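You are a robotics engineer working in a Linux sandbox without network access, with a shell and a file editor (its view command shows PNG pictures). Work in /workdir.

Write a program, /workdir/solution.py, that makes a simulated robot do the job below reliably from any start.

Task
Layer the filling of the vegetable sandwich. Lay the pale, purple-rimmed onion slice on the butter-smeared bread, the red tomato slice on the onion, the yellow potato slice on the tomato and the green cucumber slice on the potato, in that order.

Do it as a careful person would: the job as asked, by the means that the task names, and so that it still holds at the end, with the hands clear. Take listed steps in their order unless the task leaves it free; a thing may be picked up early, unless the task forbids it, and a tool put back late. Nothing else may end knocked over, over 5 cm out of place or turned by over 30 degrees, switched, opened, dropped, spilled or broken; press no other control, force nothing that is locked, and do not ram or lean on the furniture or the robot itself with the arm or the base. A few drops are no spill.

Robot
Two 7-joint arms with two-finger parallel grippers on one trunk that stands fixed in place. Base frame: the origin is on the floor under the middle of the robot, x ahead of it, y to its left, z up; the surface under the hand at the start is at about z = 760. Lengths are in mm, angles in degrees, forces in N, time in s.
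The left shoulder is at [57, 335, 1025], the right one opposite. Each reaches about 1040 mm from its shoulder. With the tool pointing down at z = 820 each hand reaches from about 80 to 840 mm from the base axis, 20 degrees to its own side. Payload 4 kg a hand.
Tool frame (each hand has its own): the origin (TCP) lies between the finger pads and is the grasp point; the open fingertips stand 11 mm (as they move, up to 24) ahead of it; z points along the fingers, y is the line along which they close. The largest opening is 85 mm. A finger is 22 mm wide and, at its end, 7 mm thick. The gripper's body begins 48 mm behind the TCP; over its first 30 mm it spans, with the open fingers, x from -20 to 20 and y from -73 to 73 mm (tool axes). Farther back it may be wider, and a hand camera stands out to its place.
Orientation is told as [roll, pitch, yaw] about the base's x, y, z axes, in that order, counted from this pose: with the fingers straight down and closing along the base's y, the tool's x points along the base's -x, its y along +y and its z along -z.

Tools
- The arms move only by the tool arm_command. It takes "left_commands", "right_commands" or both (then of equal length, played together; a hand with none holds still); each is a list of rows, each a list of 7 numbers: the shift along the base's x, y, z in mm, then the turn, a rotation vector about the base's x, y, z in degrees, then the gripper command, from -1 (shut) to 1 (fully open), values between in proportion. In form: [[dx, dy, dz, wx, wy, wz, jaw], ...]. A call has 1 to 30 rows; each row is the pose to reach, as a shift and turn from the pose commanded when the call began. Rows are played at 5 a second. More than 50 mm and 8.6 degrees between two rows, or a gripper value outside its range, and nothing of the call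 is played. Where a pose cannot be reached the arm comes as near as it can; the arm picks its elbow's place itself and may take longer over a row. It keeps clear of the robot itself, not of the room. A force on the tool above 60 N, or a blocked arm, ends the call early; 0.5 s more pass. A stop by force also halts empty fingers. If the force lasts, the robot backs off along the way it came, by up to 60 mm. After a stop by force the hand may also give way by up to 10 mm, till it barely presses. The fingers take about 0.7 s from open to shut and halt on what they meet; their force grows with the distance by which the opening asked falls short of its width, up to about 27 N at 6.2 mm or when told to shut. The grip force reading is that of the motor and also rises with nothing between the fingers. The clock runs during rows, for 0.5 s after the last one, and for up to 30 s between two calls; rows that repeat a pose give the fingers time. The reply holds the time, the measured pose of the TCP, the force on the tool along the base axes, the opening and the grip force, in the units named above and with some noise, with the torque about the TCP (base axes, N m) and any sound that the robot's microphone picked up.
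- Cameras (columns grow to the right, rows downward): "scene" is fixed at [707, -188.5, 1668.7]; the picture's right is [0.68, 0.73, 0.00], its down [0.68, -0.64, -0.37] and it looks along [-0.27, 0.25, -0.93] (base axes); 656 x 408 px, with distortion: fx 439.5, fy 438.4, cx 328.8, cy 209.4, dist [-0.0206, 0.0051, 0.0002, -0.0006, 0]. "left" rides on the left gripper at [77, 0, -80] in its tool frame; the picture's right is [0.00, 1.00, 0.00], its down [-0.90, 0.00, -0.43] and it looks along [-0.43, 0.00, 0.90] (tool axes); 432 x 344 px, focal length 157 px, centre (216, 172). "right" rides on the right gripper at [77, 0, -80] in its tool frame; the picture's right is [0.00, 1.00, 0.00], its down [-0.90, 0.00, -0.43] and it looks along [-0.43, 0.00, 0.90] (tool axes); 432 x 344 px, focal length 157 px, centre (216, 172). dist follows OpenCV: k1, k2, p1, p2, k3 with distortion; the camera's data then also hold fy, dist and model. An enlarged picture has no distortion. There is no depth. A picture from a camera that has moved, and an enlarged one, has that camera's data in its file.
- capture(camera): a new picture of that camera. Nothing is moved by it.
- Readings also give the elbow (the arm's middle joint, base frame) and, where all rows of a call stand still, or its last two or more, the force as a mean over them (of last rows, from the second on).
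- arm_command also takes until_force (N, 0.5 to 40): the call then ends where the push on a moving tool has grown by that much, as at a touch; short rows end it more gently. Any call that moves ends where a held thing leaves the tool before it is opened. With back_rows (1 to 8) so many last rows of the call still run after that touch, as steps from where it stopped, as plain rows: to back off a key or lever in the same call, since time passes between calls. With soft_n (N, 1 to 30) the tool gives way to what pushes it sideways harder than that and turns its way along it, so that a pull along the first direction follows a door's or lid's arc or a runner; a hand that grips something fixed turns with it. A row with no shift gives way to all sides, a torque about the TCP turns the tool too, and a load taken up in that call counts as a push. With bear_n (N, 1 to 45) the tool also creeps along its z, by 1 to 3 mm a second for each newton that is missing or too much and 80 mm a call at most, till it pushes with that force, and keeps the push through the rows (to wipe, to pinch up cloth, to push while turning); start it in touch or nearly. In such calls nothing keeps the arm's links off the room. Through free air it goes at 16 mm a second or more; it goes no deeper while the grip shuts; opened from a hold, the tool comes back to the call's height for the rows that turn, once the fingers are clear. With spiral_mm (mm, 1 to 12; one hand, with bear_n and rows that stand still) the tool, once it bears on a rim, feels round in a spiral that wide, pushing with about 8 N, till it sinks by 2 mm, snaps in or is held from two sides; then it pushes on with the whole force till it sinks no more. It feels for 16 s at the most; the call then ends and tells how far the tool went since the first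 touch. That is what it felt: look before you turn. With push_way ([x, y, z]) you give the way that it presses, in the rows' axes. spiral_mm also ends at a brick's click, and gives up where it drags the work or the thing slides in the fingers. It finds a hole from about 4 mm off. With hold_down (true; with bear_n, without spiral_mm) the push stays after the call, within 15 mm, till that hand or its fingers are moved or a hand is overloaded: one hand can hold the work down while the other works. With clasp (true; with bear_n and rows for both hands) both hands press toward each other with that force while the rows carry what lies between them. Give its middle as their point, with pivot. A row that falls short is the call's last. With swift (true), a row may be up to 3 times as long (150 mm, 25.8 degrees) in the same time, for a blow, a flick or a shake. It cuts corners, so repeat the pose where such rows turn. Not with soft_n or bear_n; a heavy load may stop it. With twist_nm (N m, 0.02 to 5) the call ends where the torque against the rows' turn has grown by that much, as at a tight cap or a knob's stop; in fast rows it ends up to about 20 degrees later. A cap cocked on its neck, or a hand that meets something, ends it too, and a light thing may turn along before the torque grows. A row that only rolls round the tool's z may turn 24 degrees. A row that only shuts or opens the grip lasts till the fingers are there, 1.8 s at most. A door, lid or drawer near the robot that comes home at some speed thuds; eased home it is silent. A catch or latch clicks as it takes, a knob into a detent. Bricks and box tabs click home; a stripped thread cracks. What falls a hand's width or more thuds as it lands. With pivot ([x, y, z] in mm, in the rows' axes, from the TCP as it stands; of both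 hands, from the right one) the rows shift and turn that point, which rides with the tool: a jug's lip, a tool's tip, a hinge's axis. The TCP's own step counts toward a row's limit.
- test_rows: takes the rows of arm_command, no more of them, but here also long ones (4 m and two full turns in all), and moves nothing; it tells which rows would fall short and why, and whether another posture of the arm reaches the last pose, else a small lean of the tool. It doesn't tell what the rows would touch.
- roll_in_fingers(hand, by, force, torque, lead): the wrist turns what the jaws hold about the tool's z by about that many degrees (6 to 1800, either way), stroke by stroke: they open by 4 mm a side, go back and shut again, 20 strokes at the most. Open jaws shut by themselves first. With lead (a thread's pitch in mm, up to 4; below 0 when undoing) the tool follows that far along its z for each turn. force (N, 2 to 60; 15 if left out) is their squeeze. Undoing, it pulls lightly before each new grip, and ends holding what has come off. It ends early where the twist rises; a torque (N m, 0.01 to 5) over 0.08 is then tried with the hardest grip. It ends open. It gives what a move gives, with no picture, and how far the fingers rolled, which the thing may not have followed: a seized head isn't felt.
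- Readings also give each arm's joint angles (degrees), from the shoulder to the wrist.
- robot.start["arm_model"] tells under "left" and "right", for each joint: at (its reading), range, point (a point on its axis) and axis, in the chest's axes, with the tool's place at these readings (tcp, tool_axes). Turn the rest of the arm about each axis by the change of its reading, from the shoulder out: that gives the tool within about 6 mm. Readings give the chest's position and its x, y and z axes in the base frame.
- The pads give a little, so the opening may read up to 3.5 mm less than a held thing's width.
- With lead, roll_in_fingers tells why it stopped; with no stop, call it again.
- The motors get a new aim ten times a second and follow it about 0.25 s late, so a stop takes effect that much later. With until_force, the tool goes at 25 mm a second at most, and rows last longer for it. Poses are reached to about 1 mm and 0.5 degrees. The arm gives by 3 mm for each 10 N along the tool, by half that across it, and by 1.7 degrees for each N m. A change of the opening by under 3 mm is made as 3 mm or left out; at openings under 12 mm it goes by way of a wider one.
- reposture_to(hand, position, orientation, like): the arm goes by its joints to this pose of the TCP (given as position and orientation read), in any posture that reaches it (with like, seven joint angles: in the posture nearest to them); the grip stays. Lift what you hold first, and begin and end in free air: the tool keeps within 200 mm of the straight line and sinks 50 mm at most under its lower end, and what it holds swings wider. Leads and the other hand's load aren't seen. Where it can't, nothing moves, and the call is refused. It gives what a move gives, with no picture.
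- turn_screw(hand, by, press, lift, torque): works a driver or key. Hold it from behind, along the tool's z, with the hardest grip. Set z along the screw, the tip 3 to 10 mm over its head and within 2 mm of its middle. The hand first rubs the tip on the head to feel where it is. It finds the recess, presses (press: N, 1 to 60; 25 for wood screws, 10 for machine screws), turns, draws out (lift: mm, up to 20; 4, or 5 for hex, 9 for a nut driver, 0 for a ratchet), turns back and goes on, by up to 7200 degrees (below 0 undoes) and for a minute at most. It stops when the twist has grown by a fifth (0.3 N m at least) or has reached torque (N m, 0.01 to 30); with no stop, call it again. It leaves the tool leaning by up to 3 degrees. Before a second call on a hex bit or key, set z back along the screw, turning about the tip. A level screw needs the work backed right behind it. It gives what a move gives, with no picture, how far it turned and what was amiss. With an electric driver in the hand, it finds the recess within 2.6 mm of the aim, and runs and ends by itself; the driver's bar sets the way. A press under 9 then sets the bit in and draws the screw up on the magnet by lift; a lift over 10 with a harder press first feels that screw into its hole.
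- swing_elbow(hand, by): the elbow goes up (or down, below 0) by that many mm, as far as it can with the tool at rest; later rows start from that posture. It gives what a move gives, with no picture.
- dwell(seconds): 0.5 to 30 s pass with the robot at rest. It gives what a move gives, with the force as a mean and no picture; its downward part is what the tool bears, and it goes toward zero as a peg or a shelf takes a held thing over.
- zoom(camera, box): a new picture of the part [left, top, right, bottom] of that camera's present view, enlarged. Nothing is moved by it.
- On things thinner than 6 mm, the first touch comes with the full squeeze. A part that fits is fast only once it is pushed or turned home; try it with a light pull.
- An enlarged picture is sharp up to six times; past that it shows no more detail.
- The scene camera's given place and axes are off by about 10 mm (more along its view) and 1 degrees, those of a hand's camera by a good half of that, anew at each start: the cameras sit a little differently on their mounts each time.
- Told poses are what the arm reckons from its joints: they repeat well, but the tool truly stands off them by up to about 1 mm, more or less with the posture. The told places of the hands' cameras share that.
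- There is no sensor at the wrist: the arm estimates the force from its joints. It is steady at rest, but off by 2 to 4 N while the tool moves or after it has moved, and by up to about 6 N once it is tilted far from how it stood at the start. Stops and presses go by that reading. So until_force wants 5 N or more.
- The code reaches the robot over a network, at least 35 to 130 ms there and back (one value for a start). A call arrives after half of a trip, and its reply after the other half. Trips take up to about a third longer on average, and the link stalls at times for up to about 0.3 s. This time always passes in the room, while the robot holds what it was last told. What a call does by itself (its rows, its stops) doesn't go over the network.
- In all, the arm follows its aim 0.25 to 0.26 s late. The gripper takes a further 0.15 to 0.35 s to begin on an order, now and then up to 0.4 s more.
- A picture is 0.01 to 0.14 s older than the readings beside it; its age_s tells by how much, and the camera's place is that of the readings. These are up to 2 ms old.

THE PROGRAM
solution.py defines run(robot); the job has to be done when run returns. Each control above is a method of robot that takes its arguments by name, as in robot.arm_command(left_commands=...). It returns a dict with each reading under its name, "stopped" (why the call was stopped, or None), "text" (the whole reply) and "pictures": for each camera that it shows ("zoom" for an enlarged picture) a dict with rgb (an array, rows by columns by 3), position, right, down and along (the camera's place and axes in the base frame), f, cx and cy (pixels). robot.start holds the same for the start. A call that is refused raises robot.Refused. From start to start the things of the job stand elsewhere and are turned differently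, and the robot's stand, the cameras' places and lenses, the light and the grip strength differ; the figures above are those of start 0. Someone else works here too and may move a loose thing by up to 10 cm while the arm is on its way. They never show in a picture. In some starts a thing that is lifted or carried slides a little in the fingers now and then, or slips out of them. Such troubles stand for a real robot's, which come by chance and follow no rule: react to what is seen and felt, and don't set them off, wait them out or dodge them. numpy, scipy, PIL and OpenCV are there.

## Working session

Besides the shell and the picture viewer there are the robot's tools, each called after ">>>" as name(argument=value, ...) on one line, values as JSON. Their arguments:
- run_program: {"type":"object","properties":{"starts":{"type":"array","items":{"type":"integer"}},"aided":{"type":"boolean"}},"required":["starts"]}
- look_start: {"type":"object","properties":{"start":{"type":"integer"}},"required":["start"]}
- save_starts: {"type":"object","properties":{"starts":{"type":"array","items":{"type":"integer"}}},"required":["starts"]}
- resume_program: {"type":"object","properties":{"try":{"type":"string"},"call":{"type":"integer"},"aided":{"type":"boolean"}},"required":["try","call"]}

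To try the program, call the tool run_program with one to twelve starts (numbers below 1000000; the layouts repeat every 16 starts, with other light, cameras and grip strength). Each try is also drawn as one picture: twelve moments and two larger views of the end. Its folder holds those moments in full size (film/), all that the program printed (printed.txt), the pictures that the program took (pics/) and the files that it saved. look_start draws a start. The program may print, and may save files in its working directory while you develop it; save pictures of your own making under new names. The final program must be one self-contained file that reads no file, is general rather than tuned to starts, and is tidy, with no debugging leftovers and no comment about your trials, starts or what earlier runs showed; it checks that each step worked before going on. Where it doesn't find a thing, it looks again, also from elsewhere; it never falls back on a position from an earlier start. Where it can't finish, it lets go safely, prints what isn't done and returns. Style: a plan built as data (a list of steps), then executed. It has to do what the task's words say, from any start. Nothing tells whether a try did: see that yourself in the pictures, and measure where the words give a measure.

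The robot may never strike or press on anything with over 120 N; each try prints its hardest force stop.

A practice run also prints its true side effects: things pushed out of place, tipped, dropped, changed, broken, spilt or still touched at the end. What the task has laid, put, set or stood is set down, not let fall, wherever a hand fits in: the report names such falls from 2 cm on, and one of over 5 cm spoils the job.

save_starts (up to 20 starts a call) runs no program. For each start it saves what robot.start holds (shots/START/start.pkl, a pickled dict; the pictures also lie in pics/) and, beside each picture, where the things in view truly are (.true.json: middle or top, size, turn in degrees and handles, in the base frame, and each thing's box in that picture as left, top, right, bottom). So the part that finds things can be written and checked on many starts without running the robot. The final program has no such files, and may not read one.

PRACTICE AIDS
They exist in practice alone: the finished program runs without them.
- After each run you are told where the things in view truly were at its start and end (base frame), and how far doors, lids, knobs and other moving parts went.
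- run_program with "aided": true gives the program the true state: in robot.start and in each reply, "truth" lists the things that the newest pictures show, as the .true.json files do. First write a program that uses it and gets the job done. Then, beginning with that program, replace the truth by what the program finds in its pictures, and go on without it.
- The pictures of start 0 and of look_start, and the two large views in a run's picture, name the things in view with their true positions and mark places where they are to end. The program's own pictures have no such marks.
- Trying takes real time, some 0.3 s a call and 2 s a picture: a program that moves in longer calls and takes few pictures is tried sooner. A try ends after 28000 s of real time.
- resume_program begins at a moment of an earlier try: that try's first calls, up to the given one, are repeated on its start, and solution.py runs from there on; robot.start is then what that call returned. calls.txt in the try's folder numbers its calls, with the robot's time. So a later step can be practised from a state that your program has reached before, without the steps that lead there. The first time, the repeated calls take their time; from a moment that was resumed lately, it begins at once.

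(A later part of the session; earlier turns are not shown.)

View /workdir/pics/a.png

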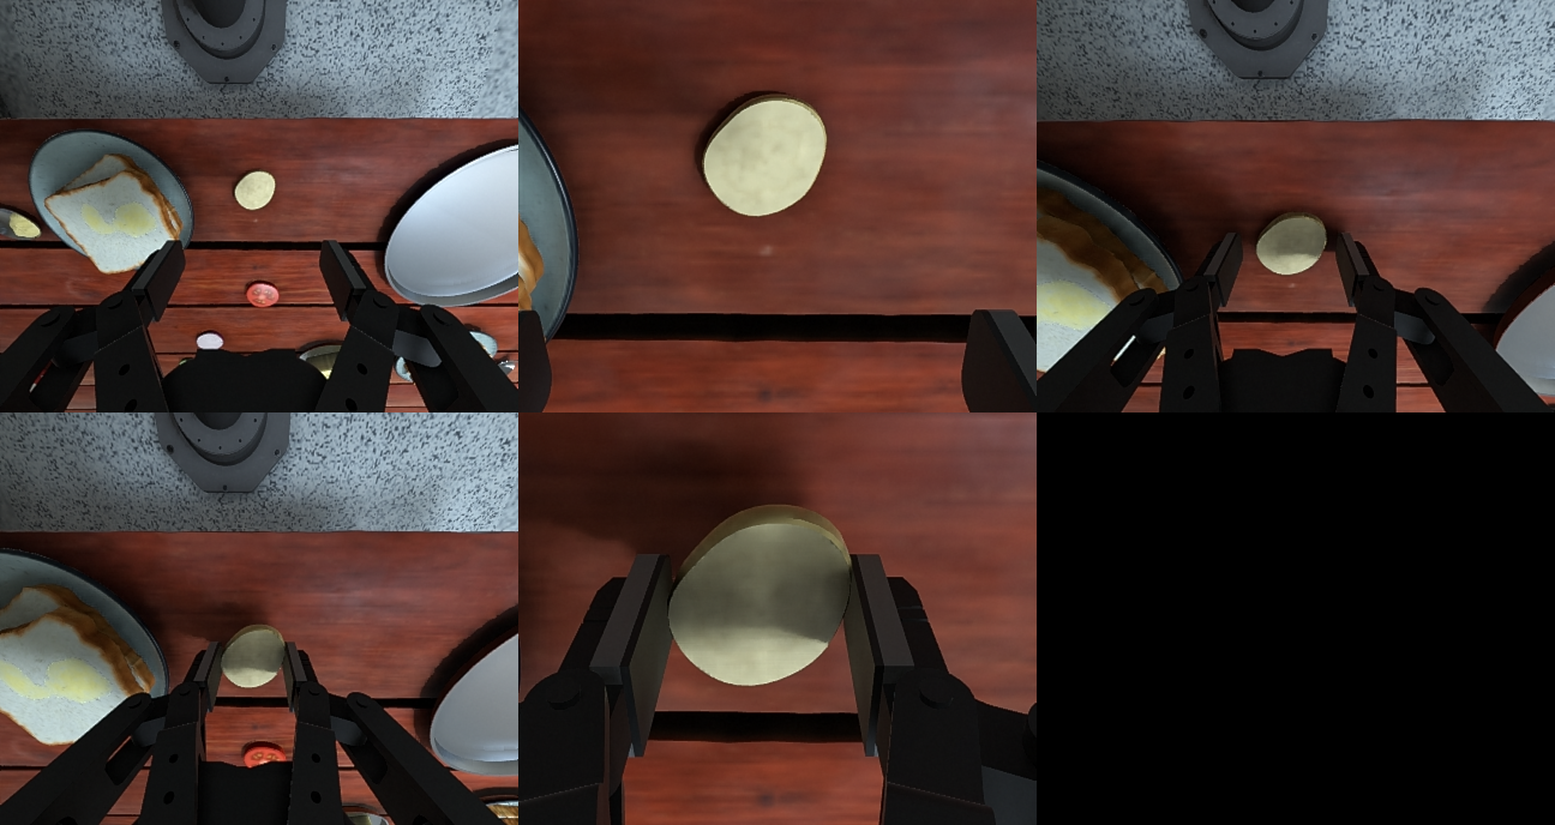

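>>> save_starts(starts=[16,17,18,19,20,21,22,23,24,25,26,27,28,29,30,31,32,33,34,35])

```text
shots/16: start.pkl, pics/000_scene.true.json, pics/000_right.true.json, pics/000_left.true.json
shots/17: start.pkl, pics/000_scene.true.json, pics/000_right.true.json, pics/000_left.true.json
shots/18: start.pkl, pics/000_scene.true.json, pics/000_right.true.json, pics/000_left.true.json
shots/19: start.pkl, pics/000_scene.true.json, pics/000_right.true.json, pics/000_left.true.json
shots/20: start.pkl, pics/000_scene.true.json, pics/000_right.true.json, pics/000_left.true.json
shots/21: start.pkl, pics/000_scene.true.json, pics/000_right.true.json, pics/000_left.true.json
shots/22: start.pkl, pics/000_scene.true.json, pics/000_right.true.json, pics/000_left.true.json
shots/23: start.pkl, pics/000_scene.true.json, pics/000_right.true.json, pics/000_left.true.json
shots/24: start.pkl, pics/000_scene.true.json, pics/000_right.true.json, pics/000_left.true.json
shots/25: start.pkl, pics/000_scene.true.json, pics/000_right.true.json, pics/000_left.true.json
shots/26: start.pkl, pics/000_scene.true.json, pics/000_right.true.json, pics/000_left.true.json
shots/27: start.pkl, pics/000_scene.true.json, pics/000_right.true.json, pics/000_left.true.json
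shots/28: start.pkl, pics/000_scene.true.json, pics/000_right.true.json, pics/000_left.true.json
shots/29: start.pkl, pics/000_scene.true.json, pics/000_right.true.json, pics/000_left.true.json
shots/30: start.pkl, pics/000_scene.true.json, pics/000_right.true.json, pics/000_left.true.json
shots/31: start.pkl, pics/000_scene.true.json, pics/000_right.true.json, pics/000_left.true.json
shots/32: start.pkl, pics/000_scene.true.json, pics/000_right.true.json, pics/000_left.true.json
shots/33: start.pkl, pics/000_scene.true.json, pics/000_right.true.json, pics/000_left.true.json
shots/34: start.pkl, pics/000_scene.true.json, pics/000_right.true.json, pics/000_left.true.json
shots/35: start.pkl, pics/000_scene.true.json, pics/000_right.true.json, pics/000_left.true.json
```

>>> save_starts(starts=[36,37,38,39,40,41,42,43,44,45,46,47,48,49,50,51,52,53,54,55])

```text
shots/36: start.pkl, pics/000_scene.true.json, pics/000_right.true.json, pics/000_left.true.json
shots/37: start.pkl, pics/000_scene.true.json, pics/000_right.true.json, pics/000_left.true.json
shots/38: start.pkl, pics/000_scene.true.json, pics/000_right.true.json, pics/000_left.true.json
shots/39: start.pkl, pics/000_scene.true.json, pics/000_right.true.json, pics/000_left.true.json
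shots/40: start.pkl, pics/000_scene.true.json, pics/000_right.true.json, pics/000_left.true.json
shots/41: start.pkl, pics/000_scene.true.json, pics/000_right.true.json, pics/000_left.true.json
shots/42: start.pkl, pics/000_scene.true.json, pics/000_right.true.json, pics/000_left.true.json
shots/43: start.pkl, pics/000_scene.true.json, pics/000_right.true.json, pics/000_left.true.json
shots/44: start.pkl, pics/000_scene.true.json, pics/000_right.true.json, pics/000_left.true.json
shots/45: start.pkl, pics/000_scene.true.json, pics/000_right.true.json, pics/000_left.true.json
shots/46: start.pkl, pics/000_scene.true.json, pics/000_right.true.json, pics/000_left.true.json
shots/47: start.pkl, pics/000_scene.true.json, pics/000_right.true.json, pics/000_left.true.json
shots/48: start.pkl, pics/000_scene.true.json, pics/000_right.true.json, pics/000_left.true.json
shots/49: start.pkl, pics/000_scene.true.json, pics/000_right.true.json, pics/000_left.true.json
shots/50: start.pkl, pics/000_scene.true.json, pics/000_right.true.json, pics/000_left.true.json
shots/51: start.pkl, pics/000_scene.true.json, pics/000_right.true.json, pics/000_left.true.json
shots/52: start.pkl, pics/000_scene.true.json, pics/000_right.true.json, pics/000_left.true.json
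shots/53: start.pkl, pics/000_scene.true.json, pics/000_right.true.json, pics/000_left.true.json
shots/54: start.pkl, pics/000_scene.true.json, pics/000_right.true.json, pics/000_left.true.json
shots/55: start.pkl, pics/000_scene.true.json, pics/000_right.true.json, pics/000_left.true.json
```

>>> save_starts(starts=[56,57,58,59,60,61,62,63,64,65,66,67,68,69,70,71,72,73,74,75])

```text
shots/56: start.pkl, pics/000_scene.true.json, pics/000_right.true.json, pics/000_left.true.json
shots/57: start.pkl, pics/000_scene.true.json, pics/000_right.true.json, pics/000_left.true.json
shots/58: start.pkl, pics/000_scene.true.json, pics/000_right.true.json, pics/000_left.true.json
shots/59: start.pkl, pics/000_scene.true.json, pics/000_right.true.json, pics/000_left.true.json
shots/60: start.pkl, pics/000_scene.true.json, pics/000_right.true.json, pics/000_left.true.json
shots/61: start.pkl, pics/000_scene.true.json, pics/000_right.true.json, pics/000_left.true.json
shots/62: start.pkl, pics/000_scene.true.json, pics/000_right.true.json, pics/000_left.true.json
shots/63: start.pkl, pics/000_scene.true.json, pics/000_right.true.json, pics/000_left.true.json
shots/64: start.pkl, pics/000_scene.true.json, pics/000_right.true.json, pics/000_left.true.json
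shots/65: start.pkl, pics/000_scene.true.json, pics/000_right.true.json, pics/000_left.true.json
shots/66: start.pkl, pics/000_scene.true.json, pics/000_right.true.json, pics/000_left.true.json
shots/67: start.pkl, pics/000_scene.true.json, pics/000_right.true.json, pics/000_left.true.json
shots/68: start.pkl, pics/000_scene.true.json, pics/000_right.true.json, pics/000_left.true.json
shots/69: start.pkl, pics/000_scene.true.json, pics/000_right.true.json, pics/000_left.true.json
shots/70: start.pkl, pics/000_scene.true.json, pics/000_right.true.json, pics/000_left.true.json
shots/71: start.pkl, pics/000_scene.true.json, pics/000_right.true.json, pics/000_left.true.json
shots/72: start.pkl, pics/000_scene.true.json, pics/000_right.true.json, pics/000_left.true.json
shots/73: start.pkl, pics/000_scene.true.json, pics/000_right.true.json, pics/000_left.true.json
shots/74: start.pkl, pics/000_scene.true.json, pics/000_right.true.json, pics/000_left.true.json
shots/75: start.pkl, pics/000_scene.true.json, pics/000_right.true.json, pics/000_left.true.json
```

```bash
cd /workdir; ls . dev; cat > dev/stats.py <<'E'
import pickle,json,numpy as np,cv2
from PIL import Image
def project(p,X):
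    d=X-p['position']; z=d@p['along']; x=d@p['right']/z; y=d@p['down']/z
    if 'dist' in p:
        k1,k2,p1,p2,k3=p['dist']; r2=x*x+y*y; s=1+r2*(k1+r2*(k2+r2*k3))
        x,y=x*s+2*p1*x*y+p2*(r2+2*x*x),y*s+p1*(r2+2*y*y)+2*p2*x*y
    return p['cx']+p['f']*x,p['cy']+p.get('fy',p['f'])*y
def ortho(p,c,half,step):
    g=np.arange(-half,half+1e-6,step); X=np.stack(np.broadcast_arrays(c[0]+g[None,:],c[1]-g[:,None],c[2]),-1)
    u,v=project(p,X); return cv2.remap(p['rgb'],(u-.5).astype('f4'),(v-.5).astype('f4'),cv2.INTER_CUBIC)
names=['onion slice','tomato slice','boiled potato slice','cucumber slice','butter-smeared bread slice']
same=0
tiles=[]
for s in range(76):
    d=pickle.load(open(f'shots/{s}/start.pkl','rb'))
    th={t['name']:t for t in json.load(open(f'shots/{s}/pics/000_scene.true.json'))['things']}
    t0={t['name']:t for t in json.load(open(f'shots/{s%16}/pics/000_scene.true.json'))['things']}
    same+=all(th[n]['centre']==t0[n]['centre'] for n in names if n in th and n in t0)
    if s>=20 and s<68:
        col=[]
        for n in names:
            if n in th: col.append(cv2.resize(ortho(d['pictures']['scene'],np.array(th[n]['centre'],float),50 if 'bread' not in n else 100,1.5),(66,66),interpolation=cv2.INTER_AREA))
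            else: col.append(np.zeros((66,66,3),'u1'))
        tiles.append(np.vstack(col))
print(same)
Image.fromarray(np.vstack([np.hstack(tiles[:24]),np.hstack(tiles[24:])])).save('pics/a.png')
E
python3 dev/stats.py
```

```text
.:
dev
pics
runs
shots
solution.py
start0
tab.py

dev:
base.py
e1.py
mont.py
64
```

View /workdir/pics/a.png

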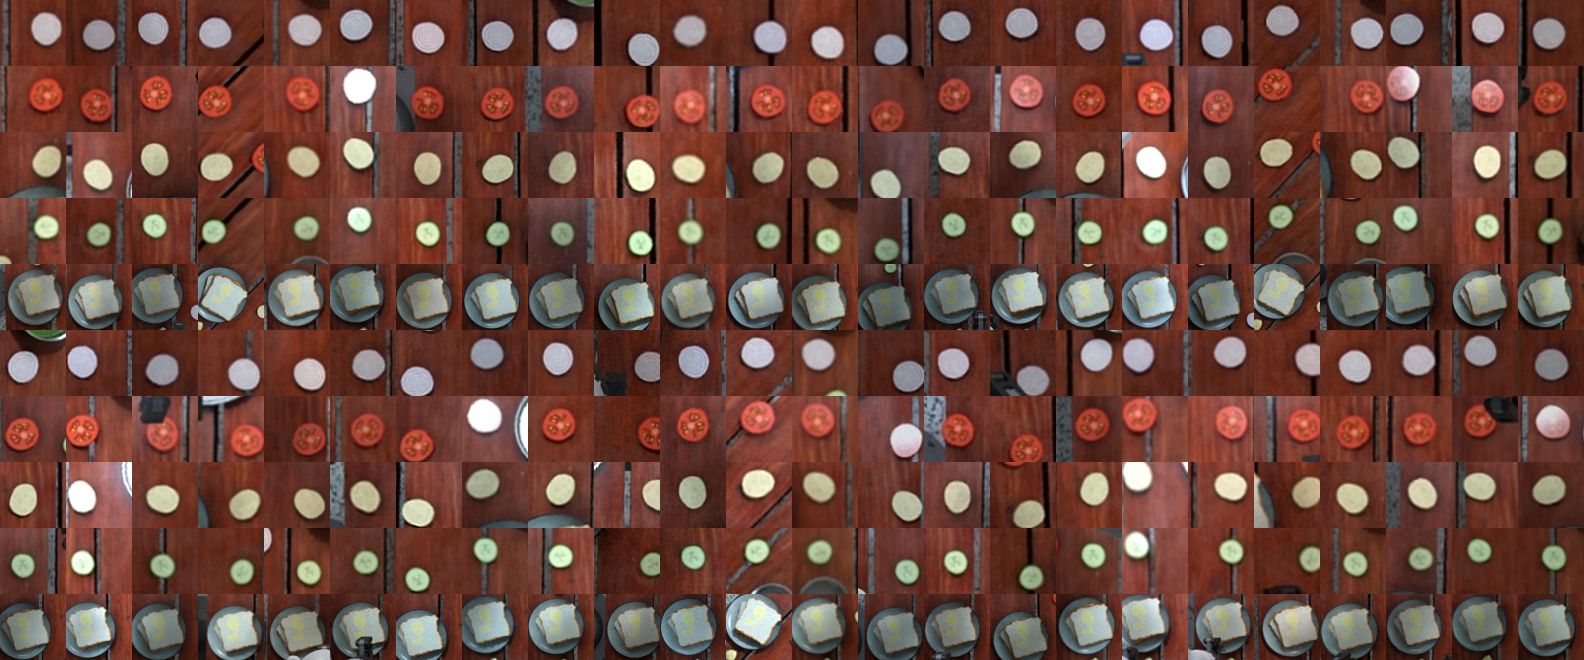

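```bash
cd /workdir; cat > dev/base.py <<'E'
import numpy as np, cv2, pickle, time
from scipy.spatial.transform import Rotation as Rot
R0=np.diag([-1.,1.,-1.])
def frame(h,l): return Rot.from_euler('yz',[l,h-180],degrees=True).as_matrix()@R0
def tip(w): return 11+np.sqrt(57.5**2-(37-(85.4-w)/2)**2)-44
CAM=np.array([77.,0,-80])
def wrap(a): return (a+180)%360-180
def project(p,X):
    d=X-p['position']; z=d@p['along']; x=d@p['right']/z; y=d@p['down']/z
    return p['cx']+p['f']*x,p['cy']+p.get('fy',p['f'])*y
class Arm:
    def __init__(s,robot,h):
        s.r=robot; s.h=h; s.last=robot.start; s.jaw=85.
        m=robot.start['arm_model'][h]
        s.sh=np.array(m['point'][1])+robot.start['chest position']
        p,R=s.pose()
        g=s.radial(p)+m['at'][6]*np.sign(m['axis'][6][2])
        s.hd=g+wrap(np.degrees(np.arctan2(R[1,0],R[0,0]))-g); s.ln=0.
    def radial(s,p): return np.degrees(np.arctan2(p[1]-s.sh[1],p[0]-s.sh[0]))
    def reach(s,p,hd,ln): return np.linalg.norm(p-309.5*frame(hd,ln)[:,2]-s.sh)
    def pose(s):
        return np.array(s.last[s.h+'_position']),Rot.from_euler('xyz',s.last[s.h+'_orientation'],degrees=True).as_matrix()@R0
    def move(s,p=None,hd=None,ln=None,w=None,step=40,hold=0,tag='',**kw):
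        p0,Rc=s.pose(); p=p0 if p is None else np.array(p,float)
        hd=s.hd if hd is None else hd; ln=s.ln if ln is None else ln
        if w is not None: s.jaw=w
        j=float(np.clip(s.jaw/42.5-1,-1,1))
        n=int(max(1,np.ceil(np.linalg.norm(p-p0)/step),np.ceil(np.hypot(hd-s.hd,ln-s.ln)/7)))
        way=[(p0+(p-p0)*k/n,frame(s.hd+(hd-s.hd)*k/n,s.ln+(ln-s.ln)*k/n)) for k in range(1,n+1)]
        way+=[way[-1]]*hold
        while way:
            part,way=way[:22],way[22:]
            p0,Rc=s.pose()
            rows=[[*map(float,q-p0),*map(float,Rot.from_matrix(R@Rc.T).as_rotvec(degrees=True)),j] for q,R in part]
            s.last=s.r.arm_command(**{s.h+'_commands':rows},**kw)
            if s.last['stopped']: break
        s.hd,s.ln=hd,ln
        l=s.last;h=s.h
        print(h[0],tag,'t',l['time_s'],l[h+'_position'],'err',(s.pose()[0]-p).round(1),'rot %.1f'%np.degrees(Rot.from_matrix(s.pose()[1]@frame(hd,ln).T).magnitude()),'F',l[h+'_ft_force'],'w',l[h+'_grip_width'],'gf',l[h+'_finger_force'],'q',[round(q) for q in l[h+'_joint angles']],(l['stopped'] or '')[:70])
        return l
E
cat > dev/e2.py <<'E'
NAMES=['onion slice','tomato slice','boiled potato slice','cucumber slice']
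def run(robot):
    arms={h:Arm(robot,h) for h in ('left','right')}
    T={}; data=[]
    def upd(rep):
        for t in rep.get('truth',[]): T[t['name']]=t
    def keep(a,tag,rep,cam,name=None):
        upd(rep)
        h=a.h
        data.append(dict(tag=tag,name=name,hand=h,pic=rep['pictures'][cam],pose=a.pose(),w=a.last[h+'_grip_width'],truth=dict(T)))
    def zoom(a,X,half,tag,name):
        p,R=a.pose(); c=p+R@CAM
        pic=dict(position=c,right=R@[0,1,0],down=R@[-.903,0,-.43],along=R@[-.43,0,.903],f=156.7,cx=216,cy=172)
        g=np.array([[i,j,0] for i in(-1,1) for j in(-1,1)])*half+X
        u,v=project(pic,g)
        box=[int(max(0,u.min())),int(max(0,v.min())),int(min(432,u.max()+1)),int(min(344,v.max()+1))]
        keep(a,tag,robot.zoom(camera=a.h,box=box),'zoom',name)
    def home(a):
        a.move(a.pose()[0]*[1,1,0]+[0,0,max(950,a.pose()[0][2])],tag='up')
        a.move([390,280 if a.h=='left' else -280,1045],0,25,85,tag='home')
    def look(a,X,H,hd,off,tag,name,half=45):
        for ln in range(0,45,2):
            p=X+[off[0],off[1],H]-frame(hd,ln)@CAM
            if a.reach(p,hd,ln)<722: break
        a.move(p,hd,ln,hold=1,tag=tag)
        zoom(a,X,half,tag,name)
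    upd(robot.start)
    for a in arms.values(): home(a)
    for a in arms.values(): keep(a,'survey',robot.capture(camera=a.h),a.h)
    keep(a,'scene',robot.capture(camera='scene'),'scene')
    under='butter-smeared bread slice'
    for name in NAMES:
        t=T[name]; X=np.array([*t['centre'][:2],t['foot_top_z'][1]])
        a=min(arms.values(),key=lambda a:np.linalg.norm((X-a.sh)[:2]))
        for b in arms.values():
            if b is not a and b.ln!=25: home(b)
        rad=a.radial(X)
        a.move(a.pose()[0]*[1,1,0]+[0,0,max(950,a.pose()[0][2])],tag='up')
        look(a,X,280,rad,(0,0),'look0',name)
        keep(a,'wide',robot.capture(camera=a.h),a.h,name)
        look(a,X,280,rad+(60 if a.h=='right' else -60),(-100,0),'look1',name)
        t=T[name]; X=np.array([*t['centre'][:2],t['foot_top_z'][1]]); th=t['size'][2]; W=min(t['size'][:2])
        best=None
        for hd in rad+np.arange(-90,91,10):
            for ln in range(0,36,1):
                R=frame(hd,ln); s=np.sin(np.radians(ln))
                slide=min(8,ln*0.8)
                p=np.array([X[0],X[1],760.8+11*s])-R[:,2]*tip(W-3)+R[:,0]*[1,1,0]*slide
                if a.reach(p,hd,ln)<722: break
            else: continue
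            c=99
            for n,o in T.items():
                if n==name or 'size' not in o: continue
                for sg in(-1,1):
                    c=min(c,np.linalg.norm((X+sg*R[:,1]*40-o['centre'])[:2])-min(o['size'][:2])/2)
                if o['size'][2]>60: c=min(c,np.linalg.norm((X+R[:,0]*90-o['centre'])[:2])-80)
            cost=ln-min(c,25)*2+abs(hd-rad)*.02
            if best is None or cost<best[0]: best=(cost,p,hd,ln)
        _,p,hd,ln=best
        print('PLAN',name,a.h,round(hd),ln)
        a.move(p+[0,0,110],hd,ln,max(t['size'][:2])+14,tag='over')
        a.move(p+[0,0,25],hold=1,tag='pre')
        keep(a,'prewide',robot.capture(camera=a.h),a.h,name)
        zoom(a,X,45,'pre',name)
        a.move(p,step=8,hold=2,tag='down')
        w=W+5
        while w>W-14:
            l=a.move(w=w,hold=3,tag='close %.0f'%w)
            if l[a.h+'_finger_force']>3: break
            w-=3.1
        a.move(p+[0,0,15],step=5,hold=1,tag='lift')
        zoom(a,X+[0,0,15],40,'held',name)
        u=T[under]; top=u['top_z']-2 if 'top_z' in u else u['foot_top_z'][1]
        G=np.array([*u['centre'][:2],top]); 
        a.move(p+[0,0,top-760+20],step=15,tag='rise')
        R=frame(hd,ln); off=p-[X[0],X[1],760]
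        hd2=a.radial(G); off=Rot.from_euler('z',hd2-hd,degrees=True).apply(off); d=frame(hd2,0)[:,0]
        a.move(G+off+[0,0,25]-d*65,hd2,step=20,hold=1,tag='beside')
        zoom(a,G,70 if 'top_z' in u else 45,'target',under)
        zoom(a,G+[0,0,25+th]-d*65,40,'held2',name)
        u=T[under]; G=np.array([*u['centre'][:2],top])
        a.move(G+off+[0,0,15],step=20,tag='above')
        a.move(G+off+[0,0,1.5],step=4,hold=2,tag='lay')
        a.move(w=W+12,hold=3,tag='open')
        a.move(G+off+[0,0,50],step=15,tag='clear')
        a.jaw=85
        look(a,G+[0,0,th],170,hd2,(0,0),'stack0',name,70)
        look(a,G+[0,0,th],170,hd2+40,(-60,0),'stack1',name,70)
        print('RESULT',T[name],T[under])
        under=name
    for a in arms.values(): home(a)
    pickle.dump(data,open('data.pkl','wb'))
E
cat dev/base.py dev/e2.py > solution.py
```

```text
(no output)
```

>>> run_program(starts=[0], aided=true)

```text
start 0: the program ran to its end; ended at 161 s after 132 calls; force stops 0; side effects: tomato slice broken; potato slice broken; picture: runs/006_start0/film.png
truly, at the start (base frame, mm): onion slice middle [714.0, 34.0, 764.0], turned -94.0 degrees; butter-smeared bread slice middle [462.0, -33.0, 786.0]; tomato slice middle [595.0, 128.0, 764.0], turned -18.0 degrees; boiled potato slice middle [424.0, 117.0, 764.0], turned -96.0 degrees; cucumber slice middle [796.0, -19.0, 763.0], turned 112.0 degrees; steel butter spoon middle [453.0, -231.0, 766.0], turned 77.0 degrees; bread slice middle [448.0, -38.0, 773.0]; steel plate of salad slices middle [490.0, 405.0, 769.0], turned -90.0 degrees; speckled side plate middle [446.0, -41.0, 769.0], turned -90.0 degrees; tomato ketchup bottle flip lid middle [825.0, -350.0, 960.0], turned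 to -0.0 degrees (shut 0.0, open 150.0); tomato ketchup bottle middle [825.0, -350.0, 858.0], turned -98.0 degrees; tiny steel salt bowl middle [802.0, -255.0, 774.0], turned -90.0 degrees; lunch box lid middle [680.0, -523.0, 827.0], turned to -0.0 degrees (shut 0.0, open 105.0); block of soft butter middle [785.0, 261.0, 777.0]; steel butter dish middle [785.0, 260.0, 767.0], turned -90.0 degrees; small steel dip bowl middle [838.0, -150.0, 778.0], turned -90.0 degrees
truly, at the end (base frame, mm): onion slice middle [462.0, -32.0, 796.0], turned -112.0 degrees; butter-smeared bread slice middle [462.0, -33.0, 786.0]; tomato slice middle [596.0, 126.0, 764.0], turned -18.0 degrees; boiled potato slice middle [597.0, 127.0, 773.0], turned -86.0 degrees; cucumber slice middle [597.0, 126.0, 780.0], turned 129.0 degrees; steel butter spoon middle [453.0, -231.0, 766.0], turned 77.0 degrees; steel plate of salad slices middle [490.0, 405.0, 769.0], turned -90.0 degrees; bread slice middle [448.0, -38.0, 773.0]; speckled side plate middle [446.0, -41.0, 769.0], turned -90.0 degrees; lunch box lid middle [680.0, -523.0, 827.0], turned to -0.0 degrees (shut 0.0, open 105.0)
truly, parts that move: tomato ketchup bottle flip lid turns from 0 (shut) to 150 (open) degrees: -0 at the start, -0 to -0 on the way, -0 at the end; lunch box lid turns from 0 (shut) to 105 (open) degrees: -0 at the start, -0 to -0 on the way, -0 at the end
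ot 0.1 F [0.4, 0.8, 0.3] w 52.6 gf 0.1 q [15, 79, -49, 24, 51, 69, -11] 
r close 41 t 135.2 [797.5, -18.7, 786.3] err [0.1 0.  0.3] rot 0.4 F [0.9, -0.2, -1.2] w 41.0 gf 0.0 q [15, 79, -49, 24, 51, 69, -10] 
r close 38 t 136.6 [797.5, -18.7, 786.3] err [0. 0. 0.] rot 0.1 F [1.0, 0.4, -0.7] w 38.2 gf 0.0 q [15, 79, -49, 24, 51, 69, -11] 
r close 35 t 137.9 [797.5, -18.4, 786.7] err [0.  0.3 0.4] rot 0.1 F [1.1, 0.8, 0.2] w 36.4 gf 5.3 q [15, 79, -49, 24, 51, 69, -11] 
r lift t 139.3 [796.8, -19.0, 801.4] err [-0.3 -0.5  0. ] rot 0.1 F [1.0, -0.7, -0.5] w 36.0 gf 5.1 q [16, 78, -49, 24, 50, 70, -10] 
r rise t 140.2 [796.9, -18.1, 823.8] err [-0.2  0.4  0.4] rot 0.1 F [1.1, 0.2, -1.8] w 36.0 gf 5.5 q [16, 77, -49, 21, 50, 73, -10] 
r beside t 143.8 [549.1, 85.3, 827.8] err [ 0.5 -0.2 -0.6] rot 0.1 F [2.2, -0.3, -3.1] w 36.0 gf 4.7 q [15, 58, -50, 79, 56, 52, -37] 
r above t 145.4 [597.7, 127.7, 818.8] err [-0.2 -0.1  0.4] rot 0.2 F [-0.3, -1.5, 0.5] w 36.0 gf 5.2 q [21, 64, -50, 62, 54, 58, -29] 
r lay t 147.2 [598.4, 127.9, 804.5] err [ 0.5  0.1 -0.4] rot 0.3 F [0.2, 0.2, 1.1] w 36.0 gf 5.3 q [21, 65, -49, 63, 55, 55, -30] 
r open t 148.5 [597.9, 128.0, 804.7] err [-0.5  0.1  0.2] rot 0.2 F [2.2, 1.3, -1.4] w 47.5 gf 0.1 q [21, 65, -49, 62, 55, 56, -29] 
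r clear t 149.9 [597.9, 127.5, 853.5] err [-0.  -0.3  0.1] rot 0.2 F [1.0, -0.1, -0.8] w 47.5 gf 0.0 q [21, 62, -52, 60, 53, 62, -27] 
r stack0 t 151.2 [539.0, 77.3, 873.3] err [0.5 0.4 0.3] rot 0.5 F [3.0, 0.8, -0.6] w 85.3 gf 0.1 q [21, 61, -52, 56, 45, 80, -22] 
r stack1 t 153.2 [524.4, 50.8, 872.7] err [-0.  -0.2 -0.3] rot 0.6 F [0.3, 0.0, -1.4] w 85.3 gf 0.0 q [16, 61, -61, 65, 52, 80, 11] 
RESULT {'name': 'cucumber slice', 'centre': [597.0, 126.0, 780.0], 'size': [38.0, 36.0, 6.0], 'yaw': 129.0, 'tilt': 0, 'foot_top_z': [777.0, 783.0]} {'name': 'boiled potato slice', 'centre': [597.0, 127.0, 773.0], 'size': [43.0, 46.0, 8.0], 'yaw': -86.0, 'tilt': 0, 'foot_top_z': [768.0, 777.0]}
l up t 154.1 [390.4, 279.7, 1044.9] err [ 0.1 -0.6 -0.4] rot 0.3 F [0.0, 0.0, 1.1] w 85.3 gf 0.1 q [-28, -14, -32, 122, -8, 45, 0] 
l home t 154.8 [390.3, 279.7, 1045.0] err [ 0.3 -0.3  0. ] rot 0.3 F [0.1, 0.3, 1.2] w 85.3 gf 0.0 q [-28, -14, -32, 122, -8, 45, 0] 
r up t 156.5 [523.9, 50.2, 949.4] err [-0.5 -0.6 -0.6] rot 0.2 F [-1.0, -0.8, -1.0] w 85.3 gf 0.1 q [17, 57, -62, 57, 48, 89, 16] 
r home t 160.6 [390.4, -279.6, 1045.0] err [0.4 0.4 0. ] rot 0.2 F [1.6, 0.6, -1.7] w 85.3 gf 0.0 q [-96, 21, -127, 122, 36, 54, -48]
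```

```bash
cd /workdir; grep -E 'PLAN|down|close|lift|rise|lay|RESULT' runs/006_start0/printed.txt | sed 's/q \[[^]]*\]//' | cut -c1-200; ls runs/006_start0; cat > dev/show.py <<'E'
import pickle,sys,numpy as np,cv2
from PIL import Image
d=pickle.load(open(sys.argv[1]+'/data.pkl','rb'))
tags=sys.argv[2].split(','); sc=float(sys.argv[3]); cols=int(sys.argv[4])
ims=[]
for e in d:
    if e['tag'] in tags:
        im=e['pic']['rgb']; t=np.zeros((344,432,3),'u1'); t[:im.shape[0],:im.shape[1]]=im[:344,:432]
        ims.append(cv2.resize(t,None,fx=sc,fy=sc,interpolation=cv2.INTER_AREA))
while len(ims)%cols: ims.append(ims[0]*0)
Image.fromarray(np.vstack([np.hstack(ims[i:i+cols]) for i in range(0,len(ims),cols)])).save('pics/a.png')
E
python3 dev/show.py runs/006_start0 look0,pre,held,target,stack0 0.8 5
```

```text
PLAN onion slice left -25 1
l down t 28.0 [715.1, 34.5, 783.3] err [0.7 0.7 0.2] rot 0.1 F [-0.4, 0.0, -0.6] w 62.3 gf 0.0  
l close 52 t 29.4 [715.1, 34.4, 783.2] err [ 0.  -0.1 -0.1] rot 0.1 F [-0.6, 0.0, -0.5] w 52.6 gf 0.0  
l close 49 t 30.7 [715.1, 34.4, 783.2] err [0. 0. 0.] rot 0.1 F [-0.5, -0.1, -0.4] w 49.3 gf 0.1  
l close 46 t 32.1 [715.0, 34.4, 783.2] err [-0.1  0.   0. ] rot 0.4 F [0.3, 0.7, 0.7] w 46.4 gf 0.1  
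l close 43 t 33.9 [714.8, 34.2, 783.7] err [-0.2 -0.2  0.5] rot 0.2 F [0.6, 1.0, 2.1] w 44.3 gf 5.2  
l lift t 35.3 [714.4, 33.5, 798.1] err [ 0.  -0.3 -0. ] rot 0.2 F [1.1, -0.3, -1.1] w 43.9 gf 4.3  
l rise t 36.5 [714.2, 33.7, 832.9] err [-0.2 -0.1 -0.2] rot 0.2 F [2.0, -0.3, 0.5] w 43.9 gf 4.3  
l lay t 43.7 [462.3, -32.6, 815.0] err [-0.   0.7  0.4] rot 0.3 F [0.5, 0.2, 1.4] w 43.9 gf 4.4  
RESULT {'name': 'onion slice', 'centre': [462.0, -32.0, 796.0], 'size': [47.0, 48.0, 7.0], 'yaw': -112.0, 'tilt': 0, 'foot_top_z': [792.0, 799.0]} {'name': 'butter-smeared bread slice', 'centre': [462
PLAN tomato slice left -21 0
l down t 61.6 [594.4, 127.6, 782.2] err [-0.6 -0.4 -0.4] rot 0.2 F [1.0, -0.2, -0.5] w 64.4 gf 0.1  
l close 54 t 62.9 [594.4, 127.5, 782.3] err [ 0.  -0.1  0.1] rot 0.2 F [1.1, 0.0, -0.6] w 54.4 gf 0.1  
l close 51 t 64.3 [594.4, 127.5, 782.3] err [0. 0. 0.] rot 0.2 F [0.8, -0.3, -0.3] w 51.1 gf 0.2  
l close 48 t 65.7 [594.8, 127.4, 782.9] err [ 0.4 -0.1  0.6] rot 0.6 F [0.5, -0.7, 2.5] w 47.9 gf 2.3  
l close 45 t 67.0 [594.8, 127.5, 782.9] err [0.  0.1 0. ] rot 0.2 F [-0.4, -0.2, 2.5] w 46.1 gf 4.9  
l lift t 69.0 [595.7, 127.5, 797.5] err [ 0.7 -0.5 -0.1] rot 0.1 F [0.3, -0.5, 0.5] w 49.7 gf 0.1  
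l rise t 69.7 [595.0, 128.4, 809.0] err [  0.    0.4 -32.6] rot 0.1 F [0.1, 0.1, -0.2] w 44.6 gf 0.0  stopped in row 1 (left hand): the held thing left the tool; the comman
l lay t 75.9 [461.8, -31.7, 822.8] err [-0.2  0.3 -0.3] rot 0.2 F [0.7, 0.3, 0.5] w 44.3 gf 0.0  
RESULT {'name': 'tomato slice', 'centre': [596.0, 126.0, 764.0], 'size': [49.0, 50.0, 8.0], 'yaw': -18.0, 'tilt': 0, 'foot_top_z': [760.0, 768.0]} {'name': 'onion slice', 'centre': [462.0, -32.0, 796.
PLAN boiled potato slice left -31 0
l down t 93.5 [423.6, 116.7, 783.9] err [-0.4 -0.3  0.4] rot 0.4 F [0.5, 0.6, 1.6] w 60.5 gf 0.0  
l close 48 t 94.8 [423.6, 116.6, 784.0] err [ 0.  -0.1  0.1] rot 0.4 F [0.5, 0.0, 0.0] w 48.2 gf 0.1  
l close 45 t 96.2 [423.7, 116.9, 784.1] err [0.1 0.3 0.1] rot 0.3 F [0.3, 0.1, 0.0] w 45.4 gf 0.2  
l close 42 t 97.5 [423.7, 116.9, 784.1] err [0. 0. 0.] rot 0.3 F [0.1, 0.1, 0.0] w 42.5 gf 0.1  
l close 39 t 99.5 [423.8, 116.6, 783.5] err [ 0.1 -0.3 -0.6] rot 0.4 F [0.2, 0.9, 0.4] w 40.3 gf 0.0  stopped in row 4 (left hand): the held thing left the tool; the comman
l close 36 t 100.9 [423.8, 116.6, 783.6] err [0.  0.  0.1] rot 0.4 F [0.3, 0.8, 0.6] w 36.4 gf 2.1  
l close 32 t 102.8 [423.8, 116.6, 783.9] err [0.  0.  0.3] rot 0.3 F [0.4, 1.4, 0.3] w 35.3 gf 8.6  
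l lift t 104.1 [424.4, 117.2, 797.8] err [ 0.4  0.2 -0.7] rot 0.3 F [0.1, 0.0, -0.2] w 35.3 gf 8.2  
l rise t 104.9 [423.5, 116.7, 812.2] err [-0.5 -0.3  0.7] rot 0.4 F [-0.6, -0.9, 0.0] w 35.3 gf 8.1  
l lay t 110.1 [596.7, 126.3, 793.4] err [0.7 0.3 0.4] rot 0.2 F [0.2, 0.5, -0.9] w 35.3 gf 8.2  
RESULT {'name': 'boiled potato slice', 'centre': [597.0, 127.0, 773.0], 'size': [43.0, 46.0, 8.0], 'yaw': -86.0, 'tilt': 0, 'foot_top_z': [768.0, 777.0]} {'name': 'tomato slice', 'centre': [596.0, 126
PLAN cucumber slice right 23 16
r down t 133.8 [797.4, -18.7, 786.0] err [ 0.3 -0.2 -0.4] rot 0.1 F [0.4, 0.8, 0.3] w 52.6 gf 0.1  
r close 41 t 135.2 [797.5, -18.7, 786.3] err [0.1 0.  0.3] rot 0.4 F [0.9, -0.2, -1.2] w 41.0 gf 0.0  
r close 38 t 136.6 [797.5, -18.7, 786.3] err [0. 0. 0.] rot 0.1 F [1.0, 0.4, -0.7] w 38.2 gf 0.0  
r close 35 t 137.9 [797.5, -18.4, 786.7] err [0.  0.3 0.4] rot 0.1 F [1.1, 0.8, 0.2] w 36.4 gf 5.3  
r lift t 139.3 [796.8, -19.0, 801.4] err [-0.3 -0.5  0. ] rot 0.1 F [1.0, -0.7, -0.5] w 36.0 gf 5.1  
r rise t 140.2 [796.9, -18.1, 823.8] err [-0.2  0.4  0.4] rot 0.1 F [1.1, 0.2, -1.8] w 36.0 gf 5.5  
r lay t 147.2 [598.4, 127.9, 804.5] err [ 0.5  0.1 -0.4] rot 0.3 F [0.2, 0.2, 1.1] w 36.0 gf 5.3  
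RESULT {'name': 'cucumber slice', 'centre': [597.0, 126.0, 780.0], 'size': [38.0, 36.0, 6.0], 'yaw': 129.0, 'tilt': 0, 'foot_top_z': [777.0, 783.0]} {'name': 'boiled potato slice', 'centre': [597.0, 1
calls.txt
data.pkl
film
film.png
pics
printed.txt
solution.py
```

View /workdir/pics/a.png

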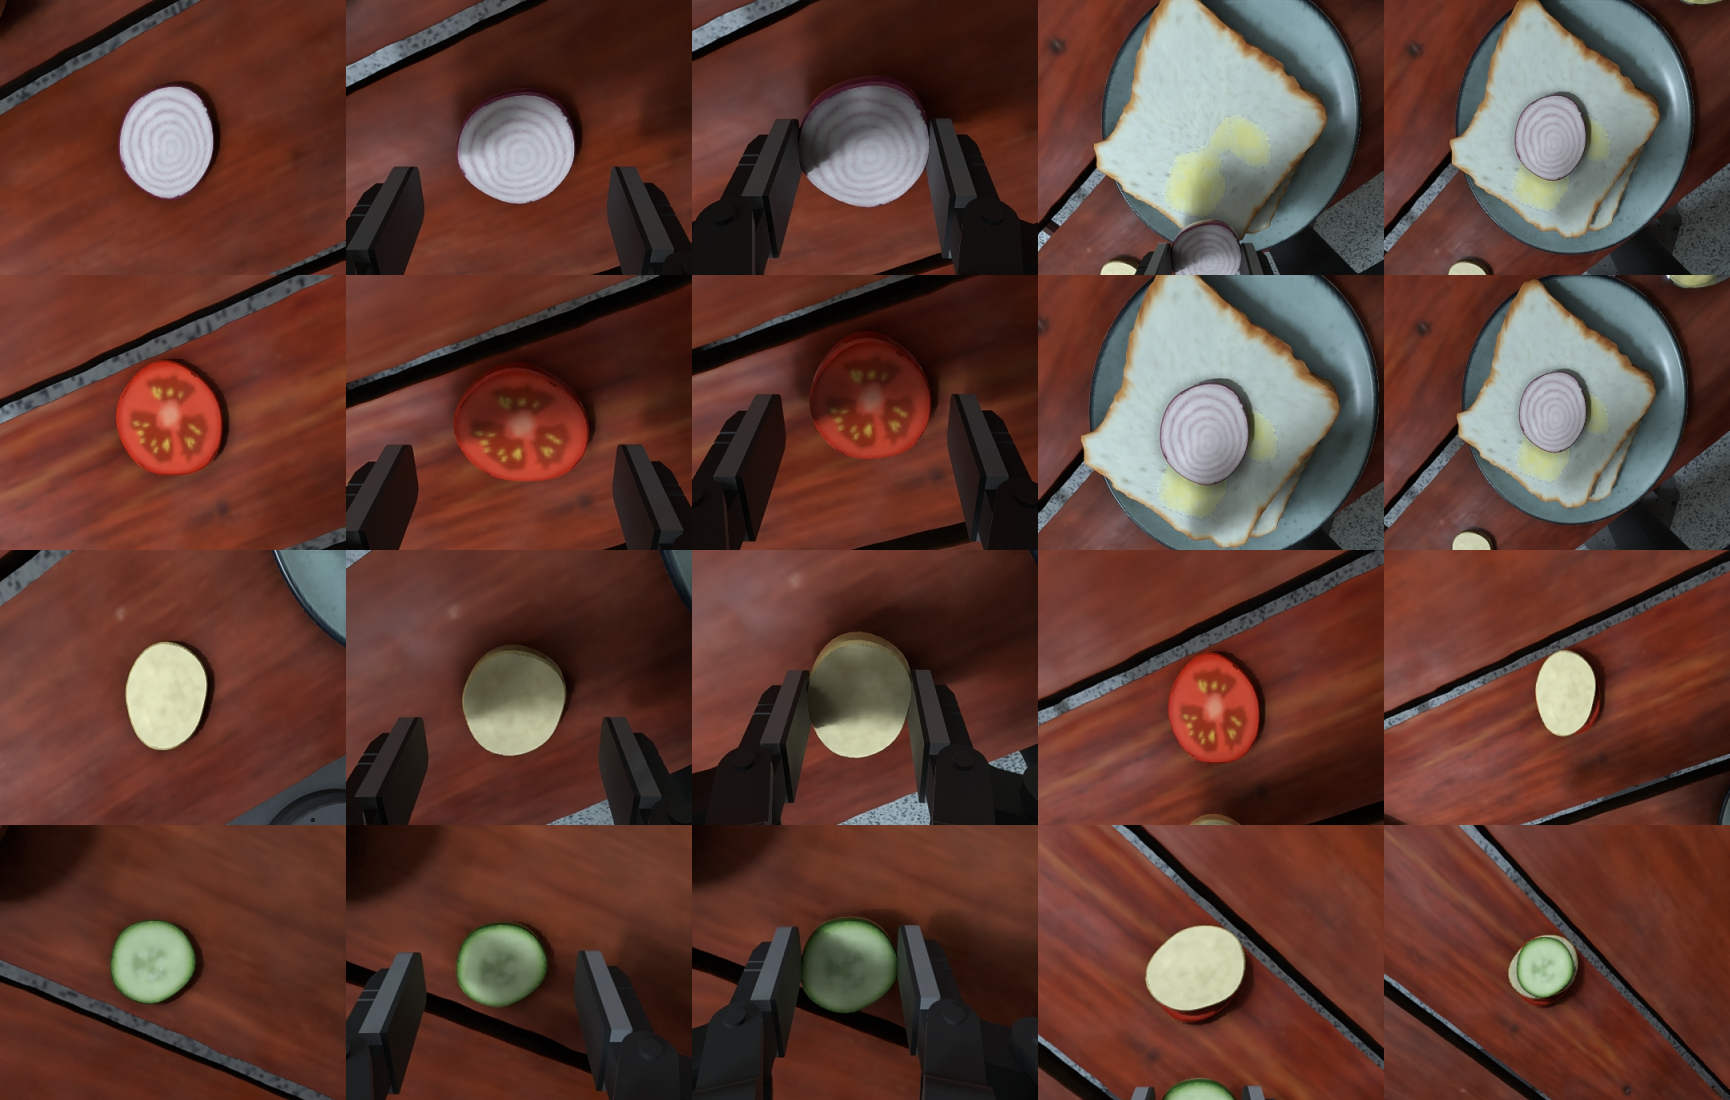

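```bash
cd /workdir; python3 - <<'E'
s=open('dev/e2.py').read()
s=s.replace("""        w=W+5
        while w>W-14:
            l=a.move(w=w,hold=3,tag='close %.0f'%w)
            if l[a.h+'_finger_force']>3: break
            w-=3.1
""","""        w=W+1.5; goal=GOAL; log=[]
        while w>W-14:
            a.move(w=w+3.3,hold=2,tag='back %.1f'%w)
            l=a.move(w=w,hold=3,tag='close %.1f'%w)
            f=l[a.h+'_finger_force']; log.append((round(w,1),l[a.h+'_grip_width'],f))
            if f>goal: break
            w-=0.6 if f>0.3 else 0.9
        print('GRIP',name,log)
""")
s=s.replace("    upd(robot.start)\n","    upd(robot.start)\n    GOAL={476:1.0,543:2.0,568:3.0,505:1.5}.get(round(robot.start['left_position'][0]),1.2)\n")
s=s.replace("pickle.dump(data,open('data.pkl','wb'))","pickle.dump(data,open('data.pkl','wb')); print('.'*1500)")
s=s.replace("top=u['top_z']-2","top=u['top_z']")
open('dev/e3.py','w').write(s)
E
cat dev/base.py dev/e3.py > solution.py
```

```text
(no output)
```

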